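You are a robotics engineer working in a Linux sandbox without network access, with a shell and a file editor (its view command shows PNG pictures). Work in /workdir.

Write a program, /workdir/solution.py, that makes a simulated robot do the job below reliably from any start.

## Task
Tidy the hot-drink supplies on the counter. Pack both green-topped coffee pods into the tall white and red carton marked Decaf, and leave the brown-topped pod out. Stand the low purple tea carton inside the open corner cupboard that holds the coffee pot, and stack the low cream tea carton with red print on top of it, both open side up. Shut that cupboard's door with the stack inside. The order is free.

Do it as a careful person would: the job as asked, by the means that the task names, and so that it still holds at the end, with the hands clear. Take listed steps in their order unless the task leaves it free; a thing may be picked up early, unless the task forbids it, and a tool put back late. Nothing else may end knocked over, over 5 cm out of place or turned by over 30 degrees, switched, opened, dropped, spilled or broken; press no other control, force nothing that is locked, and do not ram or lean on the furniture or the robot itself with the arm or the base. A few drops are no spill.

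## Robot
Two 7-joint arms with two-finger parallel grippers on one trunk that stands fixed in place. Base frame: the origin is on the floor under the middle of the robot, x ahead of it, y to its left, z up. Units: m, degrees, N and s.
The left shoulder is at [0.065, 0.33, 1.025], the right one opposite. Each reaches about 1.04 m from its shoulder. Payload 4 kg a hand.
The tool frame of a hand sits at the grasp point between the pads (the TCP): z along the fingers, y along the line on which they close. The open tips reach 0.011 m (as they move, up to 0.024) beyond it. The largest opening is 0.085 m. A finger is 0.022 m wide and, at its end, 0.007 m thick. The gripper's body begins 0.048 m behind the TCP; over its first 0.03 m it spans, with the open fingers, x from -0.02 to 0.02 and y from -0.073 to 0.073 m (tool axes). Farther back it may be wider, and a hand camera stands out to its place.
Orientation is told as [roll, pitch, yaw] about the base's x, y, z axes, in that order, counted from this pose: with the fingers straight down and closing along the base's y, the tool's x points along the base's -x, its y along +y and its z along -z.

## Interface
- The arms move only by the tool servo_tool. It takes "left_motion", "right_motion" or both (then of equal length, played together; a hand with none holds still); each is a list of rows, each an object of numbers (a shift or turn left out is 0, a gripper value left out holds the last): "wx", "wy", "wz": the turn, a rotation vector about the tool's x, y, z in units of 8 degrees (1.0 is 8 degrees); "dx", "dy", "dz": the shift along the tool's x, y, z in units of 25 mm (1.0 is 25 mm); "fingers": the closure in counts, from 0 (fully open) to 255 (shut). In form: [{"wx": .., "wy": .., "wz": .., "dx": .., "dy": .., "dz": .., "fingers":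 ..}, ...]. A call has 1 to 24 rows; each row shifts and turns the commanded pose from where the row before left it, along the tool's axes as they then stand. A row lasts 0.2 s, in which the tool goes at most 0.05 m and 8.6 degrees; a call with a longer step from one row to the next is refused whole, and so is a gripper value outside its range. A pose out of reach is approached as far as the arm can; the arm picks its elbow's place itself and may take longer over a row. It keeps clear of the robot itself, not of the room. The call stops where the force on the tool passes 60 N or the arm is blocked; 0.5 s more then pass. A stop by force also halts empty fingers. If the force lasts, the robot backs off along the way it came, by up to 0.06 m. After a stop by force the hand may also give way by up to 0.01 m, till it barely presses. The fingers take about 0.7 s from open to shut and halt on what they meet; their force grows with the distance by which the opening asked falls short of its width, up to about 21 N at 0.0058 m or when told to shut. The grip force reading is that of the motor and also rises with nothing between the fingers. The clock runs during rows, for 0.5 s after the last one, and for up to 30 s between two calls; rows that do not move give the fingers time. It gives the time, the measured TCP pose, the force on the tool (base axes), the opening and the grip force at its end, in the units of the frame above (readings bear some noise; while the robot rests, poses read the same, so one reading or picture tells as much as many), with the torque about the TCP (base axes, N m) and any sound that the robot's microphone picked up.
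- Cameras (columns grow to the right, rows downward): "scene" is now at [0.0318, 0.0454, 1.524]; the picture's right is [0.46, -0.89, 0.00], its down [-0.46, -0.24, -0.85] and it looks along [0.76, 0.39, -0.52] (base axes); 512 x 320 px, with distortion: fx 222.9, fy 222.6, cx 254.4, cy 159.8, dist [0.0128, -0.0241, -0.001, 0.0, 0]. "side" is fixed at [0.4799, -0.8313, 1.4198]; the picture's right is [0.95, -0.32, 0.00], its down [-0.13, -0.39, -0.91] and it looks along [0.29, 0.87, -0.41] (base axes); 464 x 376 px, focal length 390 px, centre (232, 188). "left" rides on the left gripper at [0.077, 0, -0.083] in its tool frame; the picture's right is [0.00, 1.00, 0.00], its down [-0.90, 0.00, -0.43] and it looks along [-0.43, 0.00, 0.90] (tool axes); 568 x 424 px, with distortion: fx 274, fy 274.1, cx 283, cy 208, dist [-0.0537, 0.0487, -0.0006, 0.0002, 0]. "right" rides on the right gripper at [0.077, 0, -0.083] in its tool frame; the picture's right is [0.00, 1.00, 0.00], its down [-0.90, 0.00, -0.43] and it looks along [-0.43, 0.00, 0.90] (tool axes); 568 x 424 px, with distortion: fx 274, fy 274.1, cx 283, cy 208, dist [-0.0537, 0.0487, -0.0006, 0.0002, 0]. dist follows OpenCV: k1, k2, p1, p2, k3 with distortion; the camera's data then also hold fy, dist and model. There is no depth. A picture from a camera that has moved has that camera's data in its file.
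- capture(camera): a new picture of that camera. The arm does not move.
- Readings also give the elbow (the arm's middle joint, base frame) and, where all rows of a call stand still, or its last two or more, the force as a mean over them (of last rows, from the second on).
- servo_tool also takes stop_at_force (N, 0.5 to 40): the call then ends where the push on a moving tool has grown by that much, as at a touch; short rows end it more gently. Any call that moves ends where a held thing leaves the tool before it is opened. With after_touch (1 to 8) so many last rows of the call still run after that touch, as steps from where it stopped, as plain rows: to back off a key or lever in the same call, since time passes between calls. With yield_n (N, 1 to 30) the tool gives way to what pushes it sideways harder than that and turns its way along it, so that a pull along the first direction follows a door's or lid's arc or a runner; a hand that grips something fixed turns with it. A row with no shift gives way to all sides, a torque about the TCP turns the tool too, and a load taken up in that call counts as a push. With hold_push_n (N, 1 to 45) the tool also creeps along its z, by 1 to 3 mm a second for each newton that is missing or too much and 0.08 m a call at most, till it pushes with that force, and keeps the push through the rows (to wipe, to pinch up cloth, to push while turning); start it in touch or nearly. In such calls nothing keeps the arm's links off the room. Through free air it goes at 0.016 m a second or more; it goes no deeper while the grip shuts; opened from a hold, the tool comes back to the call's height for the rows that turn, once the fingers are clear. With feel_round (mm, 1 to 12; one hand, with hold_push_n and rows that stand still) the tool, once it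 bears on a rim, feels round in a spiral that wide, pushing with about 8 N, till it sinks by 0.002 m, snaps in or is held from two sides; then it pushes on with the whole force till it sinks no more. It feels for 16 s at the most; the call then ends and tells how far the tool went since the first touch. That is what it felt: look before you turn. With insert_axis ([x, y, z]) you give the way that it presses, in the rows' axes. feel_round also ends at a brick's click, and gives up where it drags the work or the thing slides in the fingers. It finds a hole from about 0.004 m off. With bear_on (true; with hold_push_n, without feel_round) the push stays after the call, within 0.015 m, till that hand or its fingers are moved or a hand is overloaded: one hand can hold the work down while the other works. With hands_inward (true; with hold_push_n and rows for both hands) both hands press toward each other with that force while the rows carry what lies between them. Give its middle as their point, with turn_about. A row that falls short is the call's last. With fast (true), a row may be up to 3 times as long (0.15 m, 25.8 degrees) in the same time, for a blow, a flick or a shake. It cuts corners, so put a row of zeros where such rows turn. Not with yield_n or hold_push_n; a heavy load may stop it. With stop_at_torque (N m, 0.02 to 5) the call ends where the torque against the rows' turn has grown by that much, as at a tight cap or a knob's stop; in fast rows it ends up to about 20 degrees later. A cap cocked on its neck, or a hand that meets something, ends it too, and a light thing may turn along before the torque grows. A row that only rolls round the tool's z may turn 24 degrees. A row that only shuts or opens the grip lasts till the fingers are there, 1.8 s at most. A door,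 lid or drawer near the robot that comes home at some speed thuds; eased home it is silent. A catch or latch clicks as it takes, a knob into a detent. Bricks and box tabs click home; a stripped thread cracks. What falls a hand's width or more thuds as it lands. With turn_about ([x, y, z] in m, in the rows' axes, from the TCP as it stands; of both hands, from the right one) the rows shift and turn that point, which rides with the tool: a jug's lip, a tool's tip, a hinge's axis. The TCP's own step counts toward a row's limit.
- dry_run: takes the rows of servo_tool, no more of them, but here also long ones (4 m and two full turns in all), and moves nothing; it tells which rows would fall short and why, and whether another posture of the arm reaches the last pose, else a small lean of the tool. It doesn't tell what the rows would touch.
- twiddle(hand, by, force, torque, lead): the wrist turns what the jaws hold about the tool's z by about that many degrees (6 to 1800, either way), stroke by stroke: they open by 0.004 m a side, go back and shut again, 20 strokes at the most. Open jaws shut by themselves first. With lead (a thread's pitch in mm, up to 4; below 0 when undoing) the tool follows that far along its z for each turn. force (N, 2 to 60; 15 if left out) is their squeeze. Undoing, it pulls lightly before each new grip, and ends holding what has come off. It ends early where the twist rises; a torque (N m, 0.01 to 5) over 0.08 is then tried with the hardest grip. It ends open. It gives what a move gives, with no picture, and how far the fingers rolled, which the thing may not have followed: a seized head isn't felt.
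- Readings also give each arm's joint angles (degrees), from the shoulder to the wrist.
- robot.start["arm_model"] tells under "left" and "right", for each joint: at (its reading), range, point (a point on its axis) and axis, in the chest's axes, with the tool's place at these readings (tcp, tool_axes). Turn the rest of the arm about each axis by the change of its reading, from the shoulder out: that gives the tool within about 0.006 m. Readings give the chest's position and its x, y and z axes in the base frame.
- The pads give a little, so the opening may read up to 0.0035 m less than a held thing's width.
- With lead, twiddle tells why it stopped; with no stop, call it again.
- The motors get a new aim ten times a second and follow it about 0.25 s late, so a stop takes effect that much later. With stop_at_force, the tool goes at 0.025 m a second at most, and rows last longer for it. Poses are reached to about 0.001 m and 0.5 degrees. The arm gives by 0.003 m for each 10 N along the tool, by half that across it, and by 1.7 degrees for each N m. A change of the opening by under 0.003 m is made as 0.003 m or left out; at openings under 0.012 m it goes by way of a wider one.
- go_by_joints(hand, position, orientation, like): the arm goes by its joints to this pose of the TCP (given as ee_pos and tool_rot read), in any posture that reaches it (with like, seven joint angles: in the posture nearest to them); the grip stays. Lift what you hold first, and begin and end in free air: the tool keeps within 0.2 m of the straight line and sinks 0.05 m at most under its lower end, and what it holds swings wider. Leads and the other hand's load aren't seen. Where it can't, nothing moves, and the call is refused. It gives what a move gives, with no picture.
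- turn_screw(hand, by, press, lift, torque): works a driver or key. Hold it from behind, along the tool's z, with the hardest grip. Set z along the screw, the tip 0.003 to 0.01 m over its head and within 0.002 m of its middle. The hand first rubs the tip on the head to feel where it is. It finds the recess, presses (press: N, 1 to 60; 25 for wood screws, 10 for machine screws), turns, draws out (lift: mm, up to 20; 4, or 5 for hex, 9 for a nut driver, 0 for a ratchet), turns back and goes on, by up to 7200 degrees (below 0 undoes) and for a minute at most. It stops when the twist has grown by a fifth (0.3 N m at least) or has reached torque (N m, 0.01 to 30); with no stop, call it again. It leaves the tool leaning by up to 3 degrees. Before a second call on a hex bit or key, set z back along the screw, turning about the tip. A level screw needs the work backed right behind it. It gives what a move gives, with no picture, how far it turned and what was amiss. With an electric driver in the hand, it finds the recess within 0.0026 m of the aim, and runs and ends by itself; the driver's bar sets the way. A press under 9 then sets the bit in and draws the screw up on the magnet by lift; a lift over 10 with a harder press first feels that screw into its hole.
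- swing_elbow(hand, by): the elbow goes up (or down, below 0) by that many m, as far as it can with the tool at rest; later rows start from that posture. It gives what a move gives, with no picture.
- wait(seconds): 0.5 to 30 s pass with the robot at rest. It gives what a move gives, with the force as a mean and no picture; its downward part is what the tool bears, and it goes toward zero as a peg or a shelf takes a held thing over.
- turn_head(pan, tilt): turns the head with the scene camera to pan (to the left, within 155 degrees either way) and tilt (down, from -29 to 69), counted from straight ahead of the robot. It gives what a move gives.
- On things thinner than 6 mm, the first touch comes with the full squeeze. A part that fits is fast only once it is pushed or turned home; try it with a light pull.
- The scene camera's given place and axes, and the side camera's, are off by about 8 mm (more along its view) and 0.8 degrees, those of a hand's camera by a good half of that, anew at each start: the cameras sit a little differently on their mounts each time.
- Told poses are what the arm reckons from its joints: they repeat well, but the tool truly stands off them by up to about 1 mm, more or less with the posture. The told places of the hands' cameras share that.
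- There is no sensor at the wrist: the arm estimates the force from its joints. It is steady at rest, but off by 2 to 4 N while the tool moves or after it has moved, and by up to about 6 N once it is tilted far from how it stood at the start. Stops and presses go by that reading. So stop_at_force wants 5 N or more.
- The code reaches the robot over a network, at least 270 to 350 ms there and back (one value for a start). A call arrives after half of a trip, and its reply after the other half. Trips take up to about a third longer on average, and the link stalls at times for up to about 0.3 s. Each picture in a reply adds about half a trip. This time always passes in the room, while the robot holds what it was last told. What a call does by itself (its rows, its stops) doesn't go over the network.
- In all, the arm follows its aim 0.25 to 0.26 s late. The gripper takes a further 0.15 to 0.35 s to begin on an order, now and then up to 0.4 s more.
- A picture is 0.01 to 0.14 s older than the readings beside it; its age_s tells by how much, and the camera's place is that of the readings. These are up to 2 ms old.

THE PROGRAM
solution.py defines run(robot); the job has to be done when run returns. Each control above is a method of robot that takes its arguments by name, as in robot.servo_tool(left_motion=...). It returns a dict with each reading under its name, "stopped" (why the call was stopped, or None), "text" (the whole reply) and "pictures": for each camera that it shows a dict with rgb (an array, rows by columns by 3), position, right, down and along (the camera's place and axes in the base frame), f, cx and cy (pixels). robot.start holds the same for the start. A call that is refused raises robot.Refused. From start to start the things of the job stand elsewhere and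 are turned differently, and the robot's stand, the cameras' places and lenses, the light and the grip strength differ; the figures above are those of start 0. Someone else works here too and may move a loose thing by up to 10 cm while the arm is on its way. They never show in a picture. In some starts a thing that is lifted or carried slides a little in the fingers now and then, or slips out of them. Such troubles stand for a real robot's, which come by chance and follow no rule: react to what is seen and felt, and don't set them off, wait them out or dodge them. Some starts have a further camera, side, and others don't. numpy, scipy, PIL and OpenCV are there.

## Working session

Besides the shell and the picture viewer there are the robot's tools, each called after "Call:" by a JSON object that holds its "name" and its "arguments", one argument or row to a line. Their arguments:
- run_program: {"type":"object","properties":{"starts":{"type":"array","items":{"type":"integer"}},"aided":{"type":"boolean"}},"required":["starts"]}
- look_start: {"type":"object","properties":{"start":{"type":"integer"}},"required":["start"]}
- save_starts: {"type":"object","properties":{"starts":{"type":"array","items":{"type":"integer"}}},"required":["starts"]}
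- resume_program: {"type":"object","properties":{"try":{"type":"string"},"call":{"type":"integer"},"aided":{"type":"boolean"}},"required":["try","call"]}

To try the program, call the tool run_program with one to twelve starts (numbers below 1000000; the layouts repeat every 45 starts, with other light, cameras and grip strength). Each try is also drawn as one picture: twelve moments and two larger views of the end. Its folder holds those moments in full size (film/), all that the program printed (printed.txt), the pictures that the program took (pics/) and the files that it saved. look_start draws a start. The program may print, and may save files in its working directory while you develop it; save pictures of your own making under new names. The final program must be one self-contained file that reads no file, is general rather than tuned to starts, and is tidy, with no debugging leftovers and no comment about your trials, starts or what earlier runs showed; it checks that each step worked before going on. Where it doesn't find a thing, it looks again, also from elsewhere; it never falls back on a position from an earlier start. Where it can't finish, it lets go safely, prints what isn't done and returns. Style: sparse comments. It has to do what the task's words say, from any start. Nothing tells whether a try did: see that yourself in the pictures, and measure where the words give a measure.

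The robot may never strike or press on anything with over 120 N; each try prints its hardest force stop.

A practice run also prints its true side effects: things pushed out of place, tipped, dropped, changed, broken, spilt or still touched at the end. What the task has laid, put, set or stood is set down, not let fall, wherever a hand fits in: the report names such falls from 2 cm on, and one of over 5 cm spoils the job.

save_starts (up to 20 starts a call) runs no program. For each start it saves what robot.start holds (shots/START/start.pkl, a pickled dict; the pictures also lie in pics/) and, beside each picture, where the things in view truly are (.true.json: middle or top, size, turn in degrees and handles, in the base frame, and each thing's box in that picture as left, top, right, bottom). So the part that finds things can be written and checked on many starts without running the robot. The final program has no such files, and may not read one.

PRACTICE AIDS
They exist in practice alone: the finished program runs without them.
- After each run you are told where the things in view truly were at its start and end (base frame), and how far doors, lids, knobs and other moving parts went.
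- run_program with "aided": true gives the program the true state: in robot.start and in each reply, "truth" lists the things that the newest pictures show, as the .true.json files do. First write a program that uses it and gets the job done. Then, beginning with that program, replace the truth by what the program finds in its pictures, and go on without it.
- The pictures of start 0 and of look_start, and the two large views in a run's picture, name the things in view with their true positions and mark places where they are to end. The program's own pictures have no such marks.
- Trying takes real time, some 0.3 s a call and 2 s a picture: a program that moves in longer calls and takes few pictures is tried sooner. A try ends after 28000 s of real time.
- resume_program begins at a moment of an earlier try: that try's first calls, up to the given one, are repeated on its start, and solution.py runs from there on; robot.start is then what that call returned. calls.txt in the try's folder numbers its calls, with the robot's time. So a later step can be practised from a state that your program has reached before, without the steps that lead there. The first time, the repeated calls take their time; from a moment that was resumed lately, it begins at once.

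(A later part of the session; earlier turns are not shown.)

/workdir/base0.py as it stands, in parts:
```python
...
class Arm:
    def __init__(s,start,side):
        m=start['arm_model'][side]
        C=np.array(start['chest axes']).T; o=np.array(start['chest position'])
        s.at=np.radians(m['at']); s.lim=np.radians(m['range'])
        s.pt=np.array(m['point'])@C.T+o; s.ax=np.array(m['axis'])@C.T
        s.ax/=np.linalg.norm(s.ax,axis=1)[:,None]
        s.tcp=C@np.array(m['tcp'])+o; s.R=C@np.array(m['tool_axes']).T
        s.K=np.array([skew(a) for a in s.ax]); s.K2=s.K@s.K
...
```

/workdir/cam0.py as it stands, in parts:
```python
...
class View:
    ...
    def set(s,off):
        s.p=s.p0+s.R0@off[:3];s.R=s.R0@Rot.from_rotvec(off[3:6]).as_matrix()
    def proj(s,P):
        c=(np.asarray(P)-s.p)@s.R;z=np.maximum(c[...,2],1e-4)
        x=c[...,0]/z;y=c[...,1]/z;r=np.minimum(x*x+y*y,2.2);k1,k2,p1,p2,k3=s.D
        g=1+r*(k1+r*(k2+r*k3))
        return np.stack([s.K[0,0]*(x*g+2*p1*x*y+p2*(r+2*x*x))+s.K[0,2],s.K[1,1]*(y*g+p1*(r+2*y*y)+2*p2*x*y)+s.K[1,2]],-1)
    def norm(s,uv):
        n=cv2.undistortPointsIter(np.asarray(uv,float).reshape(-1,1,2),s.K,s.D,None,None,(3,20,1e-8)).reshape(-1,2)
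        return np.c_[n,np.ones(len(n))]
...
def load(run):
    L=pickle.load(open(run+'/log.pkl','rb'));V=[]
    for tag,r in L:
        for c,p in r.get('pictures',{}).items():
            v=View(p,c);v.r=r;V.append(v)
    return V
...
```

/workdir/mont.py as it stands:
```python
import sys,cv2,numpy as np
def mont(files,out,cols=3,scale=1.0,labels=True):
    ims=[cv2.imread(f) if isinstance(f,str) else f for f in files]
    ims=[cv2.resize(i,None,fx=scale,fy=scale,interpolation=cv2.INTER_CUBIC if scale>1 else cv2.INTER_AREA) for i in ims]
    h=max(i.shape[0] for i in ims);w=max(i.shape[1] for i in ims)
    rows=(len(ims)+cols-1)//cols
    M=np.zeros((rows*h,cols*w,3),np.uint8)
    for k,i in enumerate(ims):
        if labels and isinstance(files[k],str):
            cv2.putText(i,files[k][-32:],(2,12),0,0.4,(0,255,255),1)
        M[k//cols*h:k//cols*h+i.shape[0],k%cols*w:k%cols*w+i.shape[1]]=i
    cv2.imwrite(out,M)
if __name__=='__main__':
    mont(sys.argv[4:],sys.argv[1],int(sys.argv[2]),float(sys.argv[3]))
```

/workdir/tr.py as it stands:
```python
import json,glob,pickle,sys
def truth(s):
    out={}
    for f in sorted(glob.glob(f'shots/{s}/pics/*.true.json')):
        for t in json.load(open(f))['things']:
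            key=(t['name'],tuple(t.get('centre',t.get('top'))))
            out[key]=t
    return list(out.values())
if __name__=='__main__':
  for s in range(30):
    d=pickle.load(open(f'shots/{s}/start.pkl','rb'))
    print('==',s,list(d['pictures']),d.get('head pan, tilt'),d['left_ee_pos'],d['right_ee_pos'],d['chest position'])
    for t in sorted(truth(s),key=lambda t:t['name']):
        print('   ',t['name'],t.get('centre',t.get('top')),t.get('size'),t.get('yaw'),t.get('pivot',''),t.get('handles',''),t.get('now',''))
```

```bash
mkdir -p /workdir/src; cd /workdir; cat > src/a_geom.py <<'E'
"""Packs the decaf pods, stacks the tea cartons in the corner cupboard and shuts its door."""
import itertools

import cv2
import numpy as np
from scipy import ndimage
from scipy.optimize import least_squares
from scipy.spatial.transform import Rotation

HANDS = ("left", "right")
UP = np.array([0.0, 0.0, 1.0])
FINGERS_DOWN = np.diag([-1.0, 1.0, -1.0])
FULL_OPENING = 0.085

COUNTER_Z = 0.89
SHELF_Z = 0.91
TEA_SIZE = np.array([0.14, 0.066, 0.078])
DECAF_SIZE = np.array([0.078, 0.078, 0.15])
POD_SIZE = np.array([0.049, 0.049, 0.04])

# The cupboard's frame: origin under the middle of its sill, x into it, y to the left.
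OPENING_Y = (-0.175, 0.17)
OPENING_TOP = 1.29
HINGE = (-0.016, 0.188)
DOOR_WIDTH = 0.376
DOOR_Z = (0.9, 1.3)
DOOR_OPEN = np.radians(95)
# The worktop's frame: origin at the right end of the diagonal edge, x toward the tiled wall.
WORKTOP = (-0.37, -0.146, -np.pi / 4)
WORKTOP_OUTLINE = np.array([(0, -0.733), (0, 0), (-0.28, 0.28), (-0.95, 0.28), (-0.95, 0.87), (0.02, 0.87),
                            (0.02, 0.5), (0.315, 0.2), (0.597, 0.2), (0.597, -0.733)])


class Failed(Exception):
    """A step did not work out."""


def heading(angle):
    return np.array([np.cos(angle), np.sin(angle), 0.0])


def bearing(vector):
    return np.arctan2(vector[1], vector[0])


def wrap(angle, period=2 * np.pi):
    return (angle + period / 2) % period - period / 2


def turn(rotvec):
    return Rotation.from_rotvec(rotvec).as_matrix()


def rotvec_of(matrix):
    return Rotation.from_matrix(matrix).as_rotvec()


def aim(yaw, pitch, roll=0.0):
    """Tool axes for fingers that point along yaw and pitch below level, with the camera on top."""
    z = heading(yaw) * np.cos(pitch) - UP * np.sin(pitch)
    y = heading(yaw - np.pi / 2)
    return np.column_stack([np.cross(y, z), y, z]) @ turn(UP * roll)


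class Pose:
    def __init__(self, p, R):
        self.p, self.R = np.asarray(p, float), np.asarray(R, float)

    @staticmethod
    def flat(x, y, yaw, z=0.0):
        return Pose((x, y, z), turn(UP * yaw))

    @property
    def yaw(self):
        return bearing(self.R[:, 0])

    def __call__(self, points):
        return np.asarray(points, float) @ self.R.T + self.p

    def __mul__(self, other):
        return Pose(self(other.p), self.R @ other.R)

    def inv(self):
        return Pose(-self.p @ self.R, self.R.T)

    def shifted(self, by):
        return Pose(self.p + by, self.R)

    def gap(self, other):
        return np.linalg.norm(other.p - self.p), np.linalg.norm(rotvec_of(self.R.T @ other.R))

    def steps_to(self, other, shift, angle):
        distance, twist = self.gap(other)
        n = max(1, int(np.ceil(max(distance / shift, twist / angle))))
        w = rotvec_of(self.R.T @ other.R)
        return [Pose(self.p + (other.p - self.p) * k / n, self.R @ turn(w * k / n)) for k in range(1, n + 1)]


def block(frame, xs, ys, zs, rounding=0.0):
    """An upright obstacle as a row: centre, yaw, half sizes, radius of its upright edges."""
    low, high = np.transpose([xs, ys, zs])
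    return np.r_[frame((low + high) / 2), frame.yaw, (high - low) / 2 - [rounding, rounding, 0], rounding]


def post(centre, radius, half_height):
    return np.r_[centre, 0, 0, 0, half_height, radius]


def clearance(blocks, centres, radii):
    """The least gap between each set of balls (..., n, 3) and the blocks."""
    x, y, z = np.moveaxis(np.asarray(centres, np.float32), -1, 0)
    least = np.full(x.shape, 9, np.float32)
    for cx, cy, cz, yaw, hx, hy, hz, rounding in np.asarray(blocks, np.float32):
        c, s = np.cos(yaw), np.sin(yaw)
        u = abs((x - cx) * c + (y - cy) * s) - hx
        v = abs((y - cy) * c - (x - cx) * s) - hy
        flat = np.hypot(np.maximum(u, 0), np.maximum(v, 0)) + np.minimum(np.maximum(u, v), 0) - rounding
        w = abs(z - cz) - hz
        np.minimum(least, np.hypot(np.maximum(flat, 0), np.maximum(w, 0)) + np.minimum(np.maximum(flat, w), 0), out=least)
    return (least - radii).min(-1)


class Room:
    """The fitted furniture, placed by where the cupboard is seen to be."""

    def __init__(self, cupboard, door_angle=DOOR_OPEN):
        self.cupboard = cupboard
        self.worktop = cupboard * Pose.flat(*WORKTOP)
        self.door_angle = door_angle

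    def door(self, angle=None):
        """The door's frame: x from the hinge to the free edge, y toward its inner face."""
        return self.cupboard * Pose.flat(*HINGE, -np.pi / 2 - (self.door_angle if angle is None else angle))

    def door_blocks(self, angle=None):
        door = self.door(angle)
        return [block(door, (0, DOOR_WIDTH), (-0.012, 0.012), DOOR_Z),
                block(door, (0.322, 0.358), (-0.04, 0), (0.98, 1.02))]

    def blocks(self):
        c, w = self.cupboard, self.worktop
        return [block(c, (0, 0.45), (-0.2, 0.2), (0.8, SHELF_Z)),
                block(c, (0, 0.45), (OPENING_Y[1], 0.3), (0.8, 1.35)),
                block(c, (0, 0.45), (-0.225, OPENING_Y[0]), (0.8, 1.35)),
                block(c, (0.19, 0.45), (-0.02, 0.2), (0.8, 1.12)),
                block(c, (-0.022, 0.45), (-0.225, 0.3), (OPENING_TOP, 2.2)),
                block(c, (-0.06, 0), (-0.24, -0.14), (1.33, 1.37)),
                block(w, (0.315, 0.7), (0.195, 0.23), (0.8, 1.35)),
                block(w, (0.595, 0.9), (-2, 0.6), (0.5, 2.2)),
                block(w, (0.29, 0.7), (-0.36, 0.2), (1.295, 2.2)),
                block(w, (0.03, 0.7), (-1.5, -0.76), (0.5, 0.93)),
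                block(w, (0.1, 0.7), (-1.5, -0.75), (1.59, 2.2)),
                block(w, (-0.7, -0.1), (0.32, 0.9), (1.31, 1.72)),
                block(w, (-0.265, -0.225), (0.27, 0.33), (1.36, 1.66)),
                block(w, (-1.0, 0.03), (0.465, 0.9), (1.295, 2.2))]

    def inset(self, points):
        """How far each point lies within the worktop's outline."""
        outline = np.float32(WORKTOP_OUTLINE)
        local = self.worktop.inv()(points).reshape(-1, 3)
        return np.array([cv2.pointPolygonTest(outline, (float(x), float(y)), True) for x, y, _ in local])


E
cat > src/b_arm.py <<'E'
def hand_balls(opening):
    """The wrist, gripper and hand camera as balls (x, y, z, radius) in the tool's frame."""
    tip = 0.011 + 0.013 * np.sqrt(max(0.0, 1 - opening / FULL_OPENING))
    balls = [(0, 0, z, 0.041) for z in (-0.26, -0.22, -0.18, -0.14, -0.11)]
    balls += [(0.082, 0, -0.096, 0.033), (-0.043, 0, -0.118, 0.024), (0, 0, -0.074, 0.026)]
    for side in (-1, 1):
        y = side * opening / 2
        balls += [(0.06, side * 0.024, -0.157, 0.03), (0, side * 0.044, -0.076, 0.026),
                  (0, y + side * 0.012, tip - 0.06, 0.02), (0, y + side * 0.006, tip - 0.036, 0.013)]
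        balls += [(x, y + side * 0.0035, z, 0.0055) for x in (-0.007, 0.007) for z in (tip - 0.004, tip - 0.017)]
    return np.array(balls)


class Arm:
    """Kinematics of one arm; every method takes a batch of postures."""

    def __init__(self, start, hand):
        model = start["arm_model"][hand]
        chest = Pose(start["chest position"], np.transpose(start["chest axes"]))
        self.at, self.limits = np.radians(model["at"]), np.radians(model["range"]).T
        self.points = chest(model["point"])
        self.axes = model["axis"] @ chest.R.T
        self.axes /= np.linalg.norm(self.axes, axis=1, keepdims=True)
        self.skews = np.array([np.cross(np.eye(3), axis) for axis in self.axes])
        self.tool = chest * Pose(model["tcp"], Rotation.from_matrix(np.transpose(model["tool_axes"])).as_matrix())
        self.shoulder = np.r_[self.points[0, :2], self.points[1, 2]]
        self.random = np.random.default_rng(0)

    def forward(self, q):
        change = np.atleast_2d(q) - self.at
        n = len(change)
        sin, versin = np.sin(change)[..., None, None], 1 - np.cos(change)[..., None, None]
        R, t = np.tile(np.eye(3), (n, 1, 1)), np.zeros((n, 3))
        points, axes = np.empty((2, n, 7, 3))
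        for i, K in enumerate(self.skews):
            points[:, i], axes[:, i] = R @ self.points[i] + t, R @ self.axes[i]
            R = R @ (np.eye(3) + sin[:, i] * K + versin[:, i] * (K @ K))
            t = points[:, i] - R @ self.points[i]
        return R @ self.tool.p + t, R @ self.tool.R, points, axes

    def pose(self, q):
        p, R, _, _ = self.forward(q)
        return Pose(p[0], R[0])

    def converge(self, q, error, rows, iterations):
        """Damped least-norm steps on the chosen rows of the tool's shift and turn."""
        q = np.array(q, float, ndmin=2)
        weight = np.array([1, 1, 1, 0.3, 0.3, 0.3])[rows]
        for k in range(iterations + 1):
            p, R, points, axes = self.forward(q)
            e = error(p, R)[:, rows] * weight
            if k == iterations:
                return q, np.linalg.norm(e, axis=1)
            Jt = np.concatenate([np.cross(axes, p[:, None] - points), axes], 2)[..., rows] * weight
            step = (Jt @ np.linalg.solve(Jt.transpose(0, 2, 1) @ Jt + 2e-4 * np.eye(len(rows)), e[..., None]))[..., 0]
            step *= 0.45 / np.maximum(0.45, abs(step).max(1, keepdims=True))
            q = np.clip(q + step, self.limits[0] + 0.04, self.limits[1] - 0.04)

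    def solve(self, p, R, q, iterations):
        def error(at, axes):
            return np.c_[p - at, rotvec_of(R @ axes.transpose(0, 2, 1))]
        return self.converge(q, error, list(range(6)), iterations)

    def level(self, q, up, z):
        """The nearest postures that keep the tool's vector up upright, with the tool at height z."""
        def error(at, axes):
            return np.c_[(z - at[:, 2])[:, None] * UP, np.cross(axes @ up, UP)]
        return self.converge(q, error, [2, 3, 4], 6)

    def postures(self, poses, near, count):
        """Postures that reach the poses, with the index of the pose that each reaches."""
        index = np.repeat(np.arange(len(poses)), count)
        p, R = np.array([pose.p for pose in poses])[index], np.array([pose.R for pose in poses])[index]
        out = p - 0.3 * R[:, :, 2] - self.shoulder
        seeds = self.random.normal([0, 0.3, 0, 1.5, 0, 0.5, 0], [0.7, 0.4, 0.8, 0.3, 1.3, 0.8, 1.0], (len(p), 7))
        seeds[:, 0] += np.arctan2(out[:, 1], out[:, 0]) * np.sign(self.axes[0, 2])
        seeds[::count] = near
        within = np.linalg.norm(out, axis=1) < 0.76
        if not within.any():
            return seeds[:0], index[:0]
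        q, error = self.solve(p[within], R[within], np.clip(seeds[within], *self.limits), 22)
        return q[error < 3e-4], index[within][error < 3e-4]

    def link_balls(self, points):
        upper = points[:, None, 1] + np.linspace(0.3, 1, 5)[:, None] * (points[:, None, 3] - points[:, None, 1])
        fore = points[:, None, 3] + np.linspace(0.2, 1, 5)[:, None] * (points[:, None, 5] - points[:, None, 3])
        return np.concatenate([upper, fore], 1), np.array([0.06, 0.055, 0.06, 0.065, 0.072, 0.06, 0.05, 0.045, 0.05, 0.056])

    def blocks(self, q):
        """This arm as an obstacle for the other one."""
        p, R, points, _ = self.forward(q)
        centres, radii = self.link_balls(points)
        hand = Pose(p[0], R[0])([(0, 0, -0.23), (0.025, 0, -0.16), (0.035, 0, -0.09), (0, 0, -0.03)])
        return [post(c, r, r) for c, r in zip([*centres[0], *hand], [*radii, 0.05, 0.08, 0.085, 0.065])]

    def strain(self, q):
        """Grows near joint limits and singular postures."""
        slack = np.minimum(q - self.limits[0], self.limits[1] - q)
        return ((np.maximum(0, 1 - slack / 0.3) ** 2).sum(1) + 0.6 * np.maximum(0, 1 - abs(q[:, 5]) / 0.4)
                + np.maximum(0, 1 - q[:, 3] / 0.5))


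class Space:
    """The room that one arm has: obstacles, the hand's shape and what it holds."""

    def __init__(self, arm, furniture, loose, opening, load=()):
        self.arm, self.furniture, self.loose = arm, furniture, loose
        self.hand = hand_balls(opening)
        self.tool = np.array([*self.hand, *load])

    def room(self, q):
        """The least gap of each posture, less what the furniture and the arm's links want besides."""
        p, R, points, _ = self.arm.forward(q)
        links, link_radii = self.arm.link_balls(points)
        tool = p[:, None] + self.tool[:, :3] @ R.transpose(0, 2, 1)
        centres, radii = np.concatenate([links, tool], 1), np.r_[link_radii + 0.008, self.tool[:, 3]]
        own = len(link_radii) + len(self.hand)
        column = post(self.arm.shoulder - 0.14 * UP, 0.06, 0.2)
        folded = np.linalg.norm(tool[:, 2:8, None] - links[:, None, :4], axis=-1).min((1, 2)) - 0.11
        return np.min([clearance(self.furniture, centres, radii) - 0.008, clearance(self.loose, centres, radii),
                       (centres[:, :own, 2] - radii[:own]).min(1) - COUNTER_Z + 0.004, folded,
                       clearance([column], centres[:, 7:], radii[7:])], 0)

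    def track(self, q, legs):
        """Follows straight legs (a list of poses for each posture); gives the ends, least room and strain."""
        least, strain = self.room(q), self.arm.strain(q)
        for goals in zip(*legs):
            p0, R0, _, _ = self.arm.forward(q)
            shift = np.array([goal.p for goal in goals]) - p0
            w = rotvec_of(R0.transpose(0, 2, 1) @ np.array([goal.R for goal in goals]))
            n = int(np.ceil(max(np.linalg.norm(shift, axis=1).max() / 0.02, np.linalg.norm(w, axis=1).max() / 0.1, 1)))
            for k in range(1, n + 1):
                q, error = self.arm.solve(p0 + shift * k / n, R0 @ turn(w * k / n), q, 3)
                least = np.minimum(least, np.where(error < 1e-3, self.room(q), -1))
                strain = np.maximum(strain, self.arm.strain(q))
        return q, least, strain

    def route(self, q0, q1, margin, up=None, over=None):
        """Postures from q0 to q1. With up, the load stays upright, and over(points) tells where it may go."""
        arm, n = self.arm, 41
        ends = self.room([q0, q1])
        z0, z1 = arm.forward([q0, q1])[0][:, 2]
        s = np.linspace(0, 1, n)
        for count, spread, bends in ((1, 0, 1), (40, 0.25, 1), (80, 0.6, 1), (150, 0.6, 2), (300, 1.0, 2)):
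            knots = np.linspace(0, 1, bends + 2)
            tents = np.array([np.interp(s, knots, row) for row in np.eye(bends + 2)[1:-1]])
            detour = arm.random.normal(0, spread, (count, bends, 7)) * arm.random.uniform(0.3, 1, (count, 1, 1))
            paths = np.clip(q0 + s[:, None] * (q1 - q0) + tents.T @ detour, arm.limits[0] + 0.04, arm.limits[1] - 0.04)
            good = np.ones(count, bool)
            if up is not None:
                rise = arm.random.uniform(0, 0.2 * spread, (count, 1)) * np.minimum(1, 5 * np.minimum(s, 1 - s))
                paths, error = arm.level(paths.reshape(-1, 7), up, (z0 + s * (z1 - z0) + rise).ravel())
                paths, good = paths.reshape(count, n, 7), error.reshape(count, n).max(1) < 0.006
            paths[:, 0], paths[:, -1] = q0, q1
            steps = abs(np.diff(paths, axis=1)).max(2)
            tcp = arm.forward(paths.reshape(-1, 7))[0].reshape(count, n, 3)
            travel = np.linalg.norm(np.diff(tcp, axis=1), axis=2).cumsum(1)
            gone = np.c_[np.zeros(count), travel]
            wanted = np.minimum(margin, np.minimum(ends[0] + 0.15 * gone, ends[1] + 0.15 * (gone[:, -1:] - gone)) - 0.003)
            good &= (steps.max(1) < 0.3) & (self.room(paths.reshape(-1, 7)).reshape(count, n) >= wanted).all(1)
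            for k in np.argsort(steps.sum(1) + 3 * travel[:, -1]):
                if good[k] and (over is None or over(tcp[k])):
                    return self.corners(paths[k])
        return None

    def corners(self, path):
        """Drops the postures that lie on the straight way between their neighbours."""
        kept, i = [], 0
        tcp = self.arm.forward(path)[0]
        while i < len(path) - 1:
            for j in range(len(path) - 1, i, -1):
                chord = path[j] - path[i]
                share = np.clip((path[i:j + 1] - path[i]) @ chord / (chord @ chord + 1e-12), 0, 1)
                straight = path[i] + share[:, None] * chord
                if abs(straight - path[i:j + 1]).max() < 0.05 and \
                        abs(self.arm.forward(straight)[0] - tcp[i:j + 1]).max() < 0.007:
                    break
            kept.append(path[j])
            i = j
        return kept


E
cat > feas.py <<'E'
import pickle,sys,time
exec(open('src/a_geom.py').read());exec(open('src/b_arm.py').read())
from tr import truth
np.set_printoptions(precision=3,suppress=True,linewidth=200)
def world(s):
    T=truth(s);g=[t for t in T if t['name']=='appliance garage'][0]
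    yaw=np.radians(g['yaw']+90);c=np.array(g['top'])-0.19*heading(yaw)
    return Room(Pose.flat(c[0],c[1],yaw)),T
def blk(t):
    f=Pose.flat(*t['centre'][:2],np.radians(t['yaw']));x,y,z=t['size']
    return block(f,(-x/2,x/2),(-y/2,y/2),(0.89,0.89+z),x/2 if 'pod' in t['name'] and 'box' not in t['name'] else 0)
if __name__=='__main__':
  for s in range(45):
    st=pickle.load(open(f'shots/{s}/start.pkl','rb'));room,T=world(s)
    teas=[t for t in T if t['name']=='tea box'];out=f'{s:2d} '
    arms={h:Arm(st,h) for h in HANDS};t0=time.time()
    P=[25,30,35,40,45,50,60,70,80,90]
    for t in sorted(teas,key=lambda t:-room.worktop.inv()(t['centre'])[0]):
      for h in HANDS:
        sp=Space(arms[h],room.blocks()+room.door_blocks(),[blk(o) for o in T if 'foot_top_z' in o and o is not t and o['name']!='decaf coffee pod'],0.085)
        poses=[];tag=[]
        for d in (0,180):
            y=np.radians(t['yaw']+d)
            for p in P:
                poses.append(Pose(np.r_[t['centre'][:2],0.948]-0.035*heading(y),aim(y,np.radians(p))));tag.append(p)
        q,i=arms[h].postures(poses,np.zeros(7),16)
        ok=set()
        if len(q):
            _,l,sn=sp.track(q,[[poses[k].shifted(0.07*UP)] for k in i]);ok={tag[k] for k in i[(l>0.004)&(sn<1.2)]}
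        out+=' '+h[0]+':'+''.join(str(p//10) if p in ok else '.' for p in P)
      out+=' |'
    for h in HANDS:
        sp=Space(arms[h],room.blocks()+room.door_blocks(),[],0.085)
        poses=[room.cupboard*Pose((0.075,-0.04,1.06),aim(np.radians(d),np.radians(p))) for p in P for d in (-20,0,20)]
        q,i=arms[h].postures(poses,np.zeros(7),16);ok=set()
        if len(q): ok={P[k//3] for k in i[(sp.room(q)>0.004)]}
        out+=' '+h[0]+':'+''.join(str(p//10) if p in ok else '.' for p in P)
    print(out,'%.1f'%(time.time()-t0))
E
python3 feas.py
```

```text
 0  l:233445.... r:2334456... | l:2334456789 r:233445678. | l:233445.... r:.......... 0.3
 1  l:233445.... r:.......... | l:2334456789 r:233445678. | l:233445.... r:.......... 0.2
 2  l:2334...... r:.......... | l:2334456789 r:233445678. | l:233445.... r:.......... 0.2
 3  l:.......... r:23........ | l:2334456789 r:2334456... | l:233445.... r:.......... 0.2
 4  l:.......... r:....456... | l:2334456789 r:233445678. | l:233445.... r:.......... 0.2
 5  l:.......... r:.......... | l:2334456789 r:233445678. | l:233445.... r:.......... 0.1
 6  l:233....... r:.......... | l:2334456789 r:.......... | l:233445.... r:.......... 0.2
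 7  l:..344567.. r:.......... | l:2334456789 r:233445678. | l:233445.... r:.......... 0.3
 8  l:233445.... r:233445.... | l:2334456... r:.......... | l:233445.... r:.......... 0.2
 9  l:23344..... r:233445.... | l:2334456789 r:233445678. | l:233445.... r:.......... 0.4
10  l:2334456... r:2334456... | l:2334456789 r:.......... | l:233445.... r:.......... 0.2
11  l:.3344..... r:.......... | l:.......... r:.......... | l:233445.... r:.......... 0.1
12  l:.......... r:.......... | l:2334456789 r:23344567.. | l:233445.... r:.......... 0.4
13  l:23344..... r:.......... | l:2334456789 r:233445678. | l:233445.... r:.......... 0.2
14  l:.......... r:.......... | l:.......... r:.......... | l:233445.... r:.......... 0.1
15  l:23344567.. r:2334456... | l:..34456789 r:233445.... | l:233445.... r:.......... 0.3
16  l:2334456... r:.......... | l:.334456789 r:2334456... | l:233445.... r:.......... 0.2
17  l:.......... r:.......... | l:.334....8. r:......6... | l:233445.... r:.......... 0.1
18  l:...4...... r:...44..... | l:2334456789 r:23344567.. | l:233445.... r:.......... 0.3
19  l:2334456... r:.......... | l:.334456789 r:233445.... | l:233445.... r:.......... 0.2
20  l:233445.... r:.......... | l:233445678. r:233445678. | l:233445.... r:.......... 0.2
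21  l:....4567.. r:.......... | l:2334456789 r:2334...... | l:233445.... r:.......... 0.2
22  l:233445.... r:23........ | l:2334456789 r:233445678. | l:233445.... r:.......... 0.2
23  l:.......... r:.......... | l:.......7.. r:233445.... | l:233445.... r:.......... 0.3
24  l:.......... r:233445.... | l:.......... r:2334456789 | l:23........ r:2334...... 0.2
25  l:2334456... r:23........ | l:.334456789 r:.......... | l:233445.... r:.......... 0.2
26  l:.......... r:.......... | l:233445678. r:2334456... | l:233445.... r:.......... 0.2
27  l:.......... r:233445.... | l:.......... r:...4456789 | l:23........ r:2334...... 0.2
28  l:2334456... r:2334456... | l:2334456789 r:233445678. | l:233445.... r:.......... 0.2
29  l:233....... r:23344..... | l:233445678. r:.......... | l:233445.... r:.......... 0.2
30  l:2334456... r:2334456... | l:2334456789 r:2334456789 | l:233445.... r:.......... 0.3
31  l:.......... r:233....... | l:2334456789 r:23344567.. | l:233445.... r:.......... 0.2
32  l:2334456... r:233....... | l:2334456789 r:2334456789 | l:233445.... r:.......... 0.3
33  l:.......... r:.......... | l:2334456789 r:23344567.. | l:233445.... r:.......... 0.2
34  l:.......... r:23344567.. | l:2334456789 r:233445678. | l:233445.... r:.......... 0.2
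35  l:2334...... r:233445678. | l:23344567.. r:.......... | l:233445.... r:.......... 0.2
36  l:2334456... r:233....... | l:23344567.. r:233445678. | l:233445.... r:.......... 0.2
37  l:.......... r:2334456789 | l:2334456789 r:233445678. | l:233445.... r:.......... 0.2
38  l:.......... r:.......... | l:2334456789 r:233445678. | l:233445.... r:.......... 0.2
39  l:.......... r:233445.... | l:2334456789 r:233445.... | l:233445.... r:.......... 0.2
40  l:.......... r:.......... | l:2334456789 r:233445.... | l:233445.... r:.......... 0.1
41  l:2334456... r:.......... | l:2334456789 r:.......... | l:233445.... r:.......... 0.2
42  l:...4456... r:.......... | l:2334456789 r:2334456789 | l:233445.... r:.......... 0.3
43  l:2334...... r:.......... | l:2334456789 r:23344567.. | l:233445.... r:.......... 0.2
44  l:233445.... r:.......... | l:2334456789 r:23344567.. | l:233445.... r:.......... 0.2
```

```bash
cd /workdir; cat > src/d_body.py <<'E'
class Body:
    """The robot's controls, with the latest readings."""

    def __init__(self, robot):
        self.robot = robot
        self.readings = dict(robot.start)
        self.arms = {hand: Arm(robot.start, hand) for hand in HANDS}

    def call(self, control, **arguments):
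        reply = getattr(self.robot, control)(**arguments)
        self.readings.update(reply)
        return reply

    def pose(self, hand):
        turned = Rotation.from_euler("xyz", self.readings[hand + "_tool_rot"], degrees=True)
        return Pose(self.readings[hand + "_ee_pos"], turned.as_matrix() @ FINGERS_DOWN)

    def posture(self, hand):
        return np.radians(self.readings[hand + "_joint angles"])

    def opening(self, hand):
        return self.readings[hand + "_opening"]

    def force(self, hand):
        return np.array(self.readings[hand + "_force"])

    def follow(self, hand, poses, **options):
        """One row to each pose; tells why the arm was stopped, if it was."""
        rows, last = [], self.pose(hand)
        for pose in poses:
            step = last.inv() * pose
            values = np.r_[step.p / 0.025, np.degrees(rotvec_of(step.R)) / 8]
            rows.append(dict(zip(("dx", "dy", "dz", "wx", "wy", "wz"), map(float, values))))
            last = pose
        for first in range(0, len(rows), 24):
            stopped = self.call("servo_tool", **{hand + "_motion": rows[first:first + 24]}, **options)["stopped"]
            if stopped:
                return stopped
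        return None

    def glide(self, hand, goal, step=0.015, **options):
        return self.follow(hand, self.pose(hand).steps_to(goal, step, 0.08), **options)

    def swing(self, hand, q, splits=3):
        """Goes straight in joint space, in halves where the whole way is refused."""
        pose = self.arms[hand].pose(q)
        angles = Rotation.from_matrix(pose.R @ FINGERS_DOWN).as_euler("xyz", degrees=True)
        try:
            return self.call("go_by_joints", hand=hand, position=pose.p.tolist(), orientation=angles.tolist(),
                             like=np.degrees(q).tolist())["stopped"]
        except self.robot.Refused as refusal:
            if not splits:
                return str(refusal)
            return self.swing(hand, (self.posture(hand) + q) / 2, splits - 1) or self.swing(hand, q, splits - 1)

    def set_jaws(self, hand, opening):
        counts = np.interp(opening, (0, FULL_OPENING), (255, 0))
        self.call("servo_tool", **{hand + "_motion": [{"fingers": int(round(counts))}]})
        return self.opening(hand)


E
cat > dev0.py <<'E'
import pickle
np.set_printoptions(precision=4,suppress=True,linewidth=200)
LOG=[]
_call=Body.call
def call(self,control,**a):
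    r=_call(self,control,**a);LOG.append((control,{k:v for k,v in r.items()}|{'args':a}));return r
Body.call=call
def world(T):
    g=[t for t in T if t['name']=='appliance garage'][0]
    yaw=np.radians(g['yaw']+90);c=np.array(g['top'])-0.19*heading(yaw)
    return Room(Pose.flat(c[0],c[1],yaw))
def blk(t):
    f=Pose.flat(*t['centre'][:2],np.radians(t['yaw']));x,y,z=t['size']
    return block(f,(-x/2,x/2),(-y/2,y/2),(0.89,0.89+z),x/2 if 'pod' in t['name'] and 'box' not in t['name'] else 0)
def things(r):
    T=r['truth'];return T['things'] if isinstance(T,dict) else T
D=np.radians
class X:
    def __init__(s,robot):
        s.b=Body(robot);s.T=things(robot.start);s.room=world(s.T)
    def space(s,h,op=0.085,door=True):
        o='left' if h=='right' else 'right'
        return Space(s.b.arms[h],s.room.blocks()+(s.room.door_blocks() if door else [])+s.b.arms[o].blocks(s.b.posture(o)),[blk(t) for t in s.T if 'foot_top_z' in t],op)
    def go(s,h,pose,legs=(),sp=None):
        sp=sp or s.space(h);q,_=sp.arm.postures([pose],s.b.posture(h),40)
        sp2=s.space(h);sp2.loose=[post((9,9,9),0,0)]
        _,l,st=sp2.track(q,[list(legs)]*len(q))
        for k in np.argsort(st*2+abs(q-s.b.posture(h)).sum(1)*0.2+(l<0.003)*10):
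            path=sp.route(s.b.posture(h),q[k],0.015)
            if path is None: continue
            for w in path:
                r=s.b.swing(h,w)
                if r: print('swing',r)
            return
        print('NO ROUTE');raise Failed()
    def tr(s,tag,name='tea box',cam='side'):
        r=s.b.call('capture',camera=cam)
        print(tag,[(t['centre'],t.get('yaw'),t.get('tilt'),t.get('now')) for t in things(r) if t['name']==name])
    def st(s,h,tag=''):
        r=s.b.readings;print(tag,r['t'],r[h+'_ee_pos'],'F',r[h+'_force'],'op',r[h+'_opening'],r[h+'_finger_force'],r['stopped'])
E
cat > ex2.py <<'E'
def run(robot):
    x=X(robot);b=x.b;h='left'
    try:
        x.go('right',Pose((0.4,-0.45,1.25),aim(0,D(60))))
        out=[]
        for c in (30,60,90,120,150,180,210,230,255,0):
            b.call('servo_tool',right_motion=[{'fingers':c}]);out.append((c,b.opening('right'),b.readings['right_finger_force']))
        print(out)
        c=np.array([0.653,0.056,0.968]);y=D(59)
        x.go(h,Pose(c+0.08*UP,aim(y,D(80))),[Pose(c,aim(y,D(80)))])
        for d in (-0.01,0.005,0.02,0.035):
            b.glide(h,Pose(c-d*UP,aim(y,D(85))));b.set_jaws(h,0);x.st(h,'depth %g'%d);b.set_jaws(h,0.085)
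        x.tr('after')
        b.glide(h,Pose(c+0.04*UP,aim(y,D(90))));b.set_jaws(h,0)
        b.glide(h,Pose(c-0.06*UP,aim(y,D(90))),0.005,stop_at_force=5);x.st(h,'probe')
        b.glide(h,Pose(c+0.05*UP,aim(y,D(90))));x.tr('probed')
        e=c+0.066*heading(y);R=aim(y-np.pi/2,D(45));g=Pose(e-0.012*UP,R)
        b.set_jaws(h,0.04)
        x.go(h,g.shifted(0.06*UP),[g]);b.call('capture',camera=h)
        b.glide(h,g,0.005,stop_at_force=5);x.st(h,'down');x.tr('down');b.call('capture',camera=h)
        b.set_jaws(h,0);x.st(h,'pinched');x.tr('pinched');b.call('capture',camera=h)
        b.glide(h,g.shifted(0.05*UP));x.st(h,'up');x.tr('up');b.call('capture',camera=h)
        b.call('wait',seconds=10);x.tr('waited')
        b.glide(h,g.shifted(-0.01*UP),0.005,stop_at_force=5);x.st(h,'set');x.tr('set')
        b.set_jaws(h,0.03);b.glide(h,g.shifted(0.06*UP));x.tr('left')
    finally: pickle.dump(LOG,open('log.pkl','wb'))
E
cat src/a_geom.py src/b_arm.py src/d_body.py dev0.py ex2.py > solution.py
```

```text
(no output)
```

Call:
{"name": "run_program", "arguments": {
  "starts": [0],
  "aided": true
}}

```text
start 0: the program ran to its end; ended at 107 s after 49 calls; force stops 0; side effects: none; picture: runs/007_start0/film.png
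truly, at the start (base frame, m): decaf coffee pod middle [0.687, -0.118, 0.91], turned 13.0 degrees; coffee pod box middle [0.941, -0.315, 0.965], turned 25.0 degrees; decaf coffee pod middle [0.631, -0.248, 0.91], turned -51.0 degrees; tea box middle [0.838, -0.057, 0.929], turned -175.0 degrees; appliance garage top [0.807, 0.824, 0.91], turned -45.0 degrees; tea box middle [0.653, 0.056, 0.929], turned -121.0 degrees; appliance garage door middle [0.388, 0.685, 1.098], turned to 95.0 degrees (shut 0.0, open 95.0)
truly, at the end (base frame, m): decaf coffee pod middle [0.687, -0.118, 0.91], turned 13.0 degrees; coffee pod box middle [0.941, -0.315, 0.965], turned 25.0 degrees; decaf coffee pod middle [0.631, -0.248, 0.91], turned -51.0 degrees; tea box middle [0.838, -0.057, 0.929], turned -175.0 degrees; tea box middle [0.653, 0.056, 0.929], turned -121.0 degrees; appliance garage door middle [0.388, 0.685, 1.098], turned to 95.0 degrees (shut 0.0, open 95.0); utensil cabinet top drawer middle [0.714, -0.038, 0.763], slid to 0.0 (shut 0.0, open 0.39)
truly, parts that move: appliance garage door turns from 0 (shut) to 95 (open) degrees: 95 at the start, 95 to 95 on the way, 95 at the end; utensil cabinet top drawer slides from 0 (shut) to 390 (open) mm: 0 at the start, 0 to 0 on the way, 0 at the end; utensil cabinet middle drawer slides from 0 (shut) to 390 (open) mm: 0 at the start, 0 to 0 on the way, 0 at the end
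[(30, 0.0751, 0.1), (60, 0.0653, 0.0), (90, 0.0553, 0.2), (120, 0.0452, 0.0), (150, 0.0352, 0.1), (180, 0.0252, 0.0), (210, 0.0151, 0.0), (230, 0.008, 0.0), (255, 0.0, 15.5), (0, 0.0848, 0.1)]
depth -0.01 39.2 [0.6532, 0.0562, 0.9784] F [1.0, 2.8, 2.0] op 0.0592 19.9 None
depth 0.005 44.1 [0.653, 0.0563, 0.9634] F [1.2, 3.5, 1.3] op 0.0588 20.3 None
depth 0.02 49.1 [0.653, 0.0566, 0.9489] F [0.6, 2.7, -0.1] op 0.0636 20.6 None
depth 0.035 54.3 [0.6538, 0.0551, 0.9368] F [0.4, 3.0, 6.8] op 0.0636 19.7 None
after [([0.838, -0.057, 0.929], -175.0, 0, None), ([0.654, 0.055, 0.929], -121.0, 0, None)]
probe 64.4 [0.6537, 0.0562, 0.9474] F [0.1, 1.7, 1.0] op 0.0 17.4 stopped in row 15 (left hand): the force on the tool changed by as much as was asked; the commanded pose now lies on the row's line, as far along as the tool got
probed [([0.838, -0.057, 0.929], -175.0, 0, None), ([0.654, 0.055, 0.929], -121.0, 0, None)]
down 81.3 [0.6872, 0.1123, 0.962] F [2.2, 2.3, 1.7] op 0.0399 0.1 stopped in row 13 (left hand): the force on the tool changed by as much as was asked; the commanded pose now lies on the row's line, as far along as the tool got
down [([0.838, -0.057, 0.929], -175.0, 0, None), ([0.654, 0.055, 0.929], -121.0, 0, None)]
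pinched 84.1 [0.6873, 0.1124, 0.9623] F [2.4, 2.2, 0.6] op 0.0036 17.3 None
pinched [([0.838, -0.057, 0.929], -175.0, 0, None), ([0.654, 0.056, 0.93], -121.0, 1, None)]
up 86.8 [0.6866, 0.1133, 1.0059] F [1.0, 1.2, 0.7] op 0.0036 18.0 None
up [([0.838, -0.057, 0.929], -175.0, 0, None), ([0.653, 0.056, 0.975], -121.0, 2, None)]
waited [([0.838, -0.057, 0.929], -175.0, 0, None), ([0.653, 0.056, 0.975], -121.0, 3, None)]
set 102.6 [0.6867, 0.1131, 0.9625] F [1.8, 2.3, 2.0] op 0.0036 17.2 stopped in row 11 (left hand): the force on the tool changed by as much as was asked; the commanded pose now lies on the row's line, as far along as the tool got
set [([0.838, -0.057, 0.929], -175.0, 0, None), ([0.653, 0.056, 0.932], -121.0, 2, None)]
left [([0.838, -0.057, 0.929], -175.0, 0, None), ([0.653, 0.056, 0.929], -121.0, 0, None)]
```

```bash
cd /workdir; ls runs/007_start0/pics/*.png | xargs -n1 basename | tr '\n' ' '; python3 - <<'E'
import cv2,glob
from mont import mont
L=sorted(glob.glob('runs/007_start0/pics/*left.png'));S=sorted(glob.glob('runs/007_start0/pics/*side.png'))
mont([L[1],L[2],L[4]]+[cv2.resize(cv2.imread(S[k])[110:260,90:290],None,fx=2.8,fy=2.8,interpolation=cv2.INTER_CUBIC) for k in (1,3,5)],'v/a.png',3,0.9)
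E
```

```text
000_left.png 000_right.png 000_scene.png 000_side.png 032_side.png 039_side.png 043_left.png 045_side.png 046_left.png 049_side.png 050_left.png 052_side.png 053_left.png 057_side.png 059_side.png 063_side.png 
```

View /workdir/v/a.png

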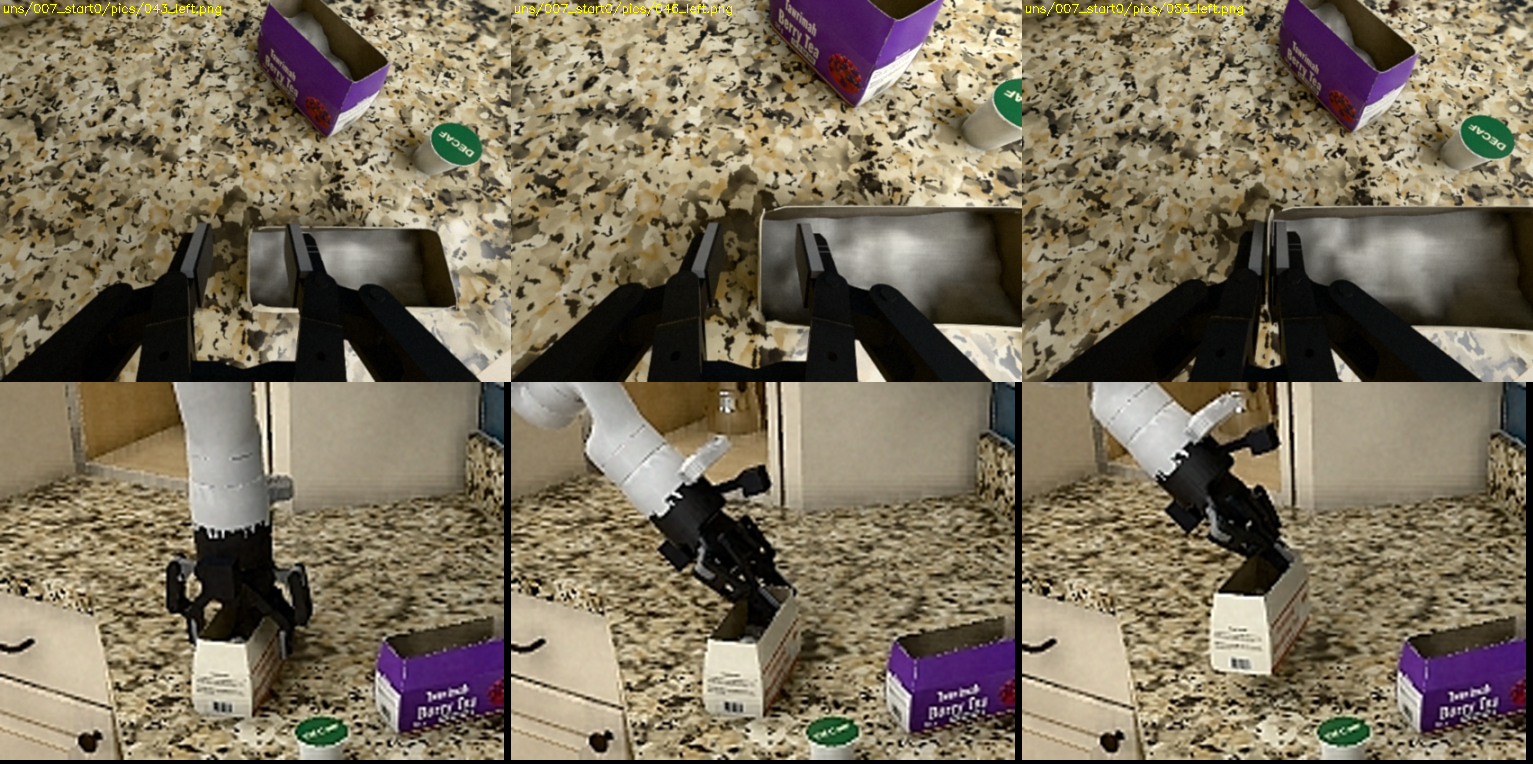

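```bash
cd /workdir; cat > t4.py <<'E'
from cam0 import *
from mont import mont
V=load('runs/006_start0');x=np.load('off6.npy')
for v in V: v.set(x[:6] if v.name=='left' else x[6:12])
def wire(c,yaw,rings):
    R=Rot.from_euler('z',yaw,degrees=True).as_matrix();S=[]
    P=np.array([[[sx*l/2,sy*w/2,z] for sx,sy in((1,1),(-1,1),(-1,-1),(1,-1))] for l,w,z in rings])@R.T+[c[0],c[1],0.89]
    for r in range(len(rings)):
        for k in range(4):
            S.append((P[r,k],P[r,(k+1)%4]))
            if r: S.append((P[r-1,k],P[r,k]))
    return np.array(S)
tea=[(0.14,0.066,0),(0.14,0.066,0.052),(0.13,0.054,0.078)];dec=[(0.078,0.078,0),(0.078,0.078,0.115),(0.064,0.064,0.15)]
O={'p':wire((0.838,-0.057),-175,tea),'c':wire((0.653,0.056),-121,tea),'d':wire((0.941,-0.315),25,dec)}
ims=[]
for i,o in [(10,'p'),(17,'p'),(18,'p'),(19,'p'),(10,'c'),(17,'c'),(11,'c'),(13,'c'),(14,'d'),(19,'d'),(20,'d'),(15,'d')]:
    uv=V[i].proj(O[o]);c=(uv.reshape(-1,2).max(0)+uv.reshape(-1,2).min(0))/2;r=np.ptp(uv.reshape(-1,2),axis=0).max()/2+8;s=190/r
    M=np.array([[s,0,190-s*c[0]],[0,s,190-s*c[1]]]);im=cv2.warpAffine(V[i].rgb[...,::-1],M,(380,380),flags=cv2.INTER_CUBIC)
    for a,b in uv*s+M[:,2]:
        for t in np.linspace(0,1,14): cv2.circle(im,tuple(np.int32(np.round(a+(b-a)*t))),1,(0,255,0),-1)
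    ims.append(im)
mont(ims,'v/a.png',4,1)
E
python3 t4.py
```

```text
(no output)
```

View /workdir/v/a.png

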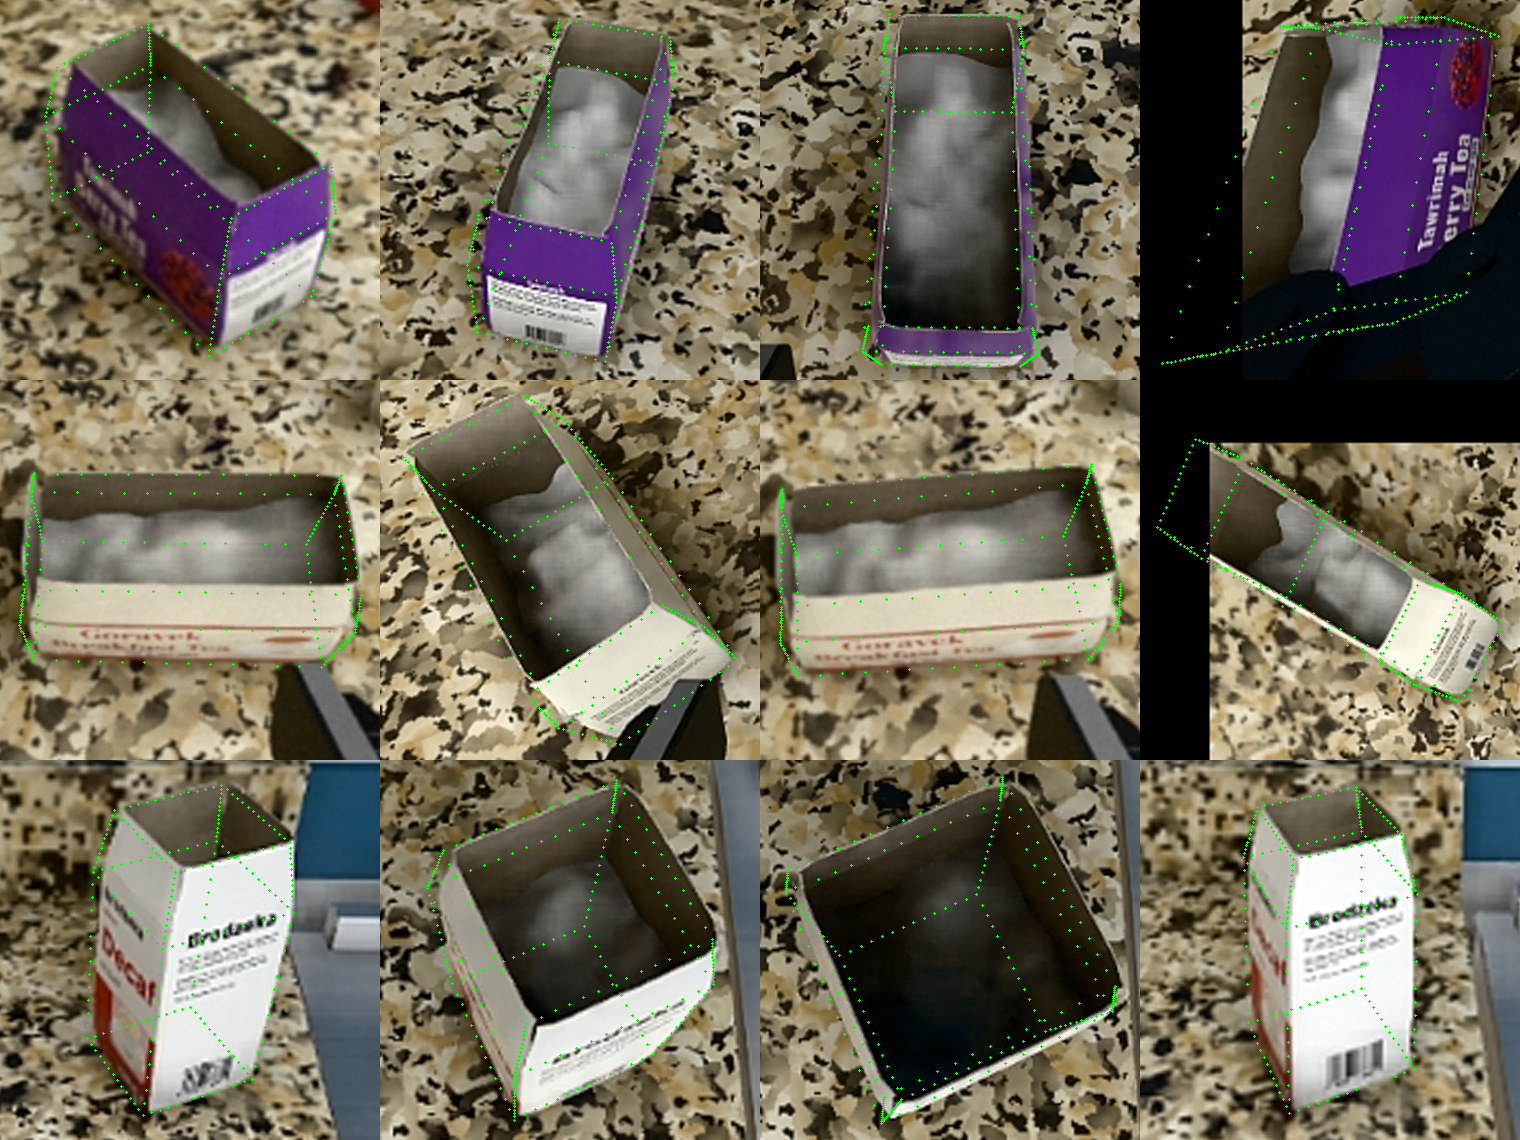

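```bash
cd /workdir; cat > ex3.py <<'E'
def run(robot):
    x=X(robot);b=x.b;h='left'
    def cream():
        r=b.call('capture',camera=h)
        t=min((t for t in things(r) if t['name']=='tea box'),key=lambda t:t['centre'][0]);return np.array(t['centre']),D(t['yaw']+180),t['tilt']
    try:
        x.go('right',Pose((0.4,-0.45,1.25),aim(0,D(60))))
        c=np.array([0.653,0.056,0.968]);y=D(59)
        x.go(h,Pose(c+0.06*UP-0.05*heading(y),aim(y,D(35))))
        for op in (0.085,0.071):
            c,y,_=cream();c[2]=0.968
            b.set_jaws(h,op)
            g=Pose(c-0.028*UP-0.06*heading(y),aim(y,D(35)))
            b.glide(h,g.shifted(0.06*UP));b.glide(h,g);b.glide(h,g.shifted(0.045*heading(y)),0.004)
            c2,_,t=cream();print(op,'a at contact',0.07+(b.pose(h).p-c2)@heading(y),c2,t)
            b.glide(h,g);b.glide(h,g.shifted(0.07*UP))
        b.set_jaws(h,0.085)
        for th,a,d in ((35,0.025,0.028),(35,0.035,0.018),(45,0.03,0.02),(30,0.025,0.035)):
            c,y,_=cream();c[2]=0.968
            g=Pose(c-d*UP+(a-0.07)*heading(y),aim(y,D(th)))
            b.glide(h,g.shifted(0.06*UP));b.glide(h,g);b.set_jaws(h,0);x.st(h,str((th,a,d)));print('  closed',cream())
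            b.glide(h,g.shifted(0.02*UP));print('  up',cream());b.call('wait',seconds=30);print('  30s',cream())
            b.glide(h,g.shifted(-0.006*UP),0.004,stop_at_force=5);x.st(h,'  set');print('  set',cream())
            b.set_jaws(h,0.085);b.glide(h,g.shifted(0.06*UP));print('  left',cream())
    finally: pickle.dump(LOG,open('log.pkl','wb'))
E
cat src/a_geom.py src/b_arm.py src/d_body.py dev0.py ex3.py > solution.py
```

```text
(no output)
```

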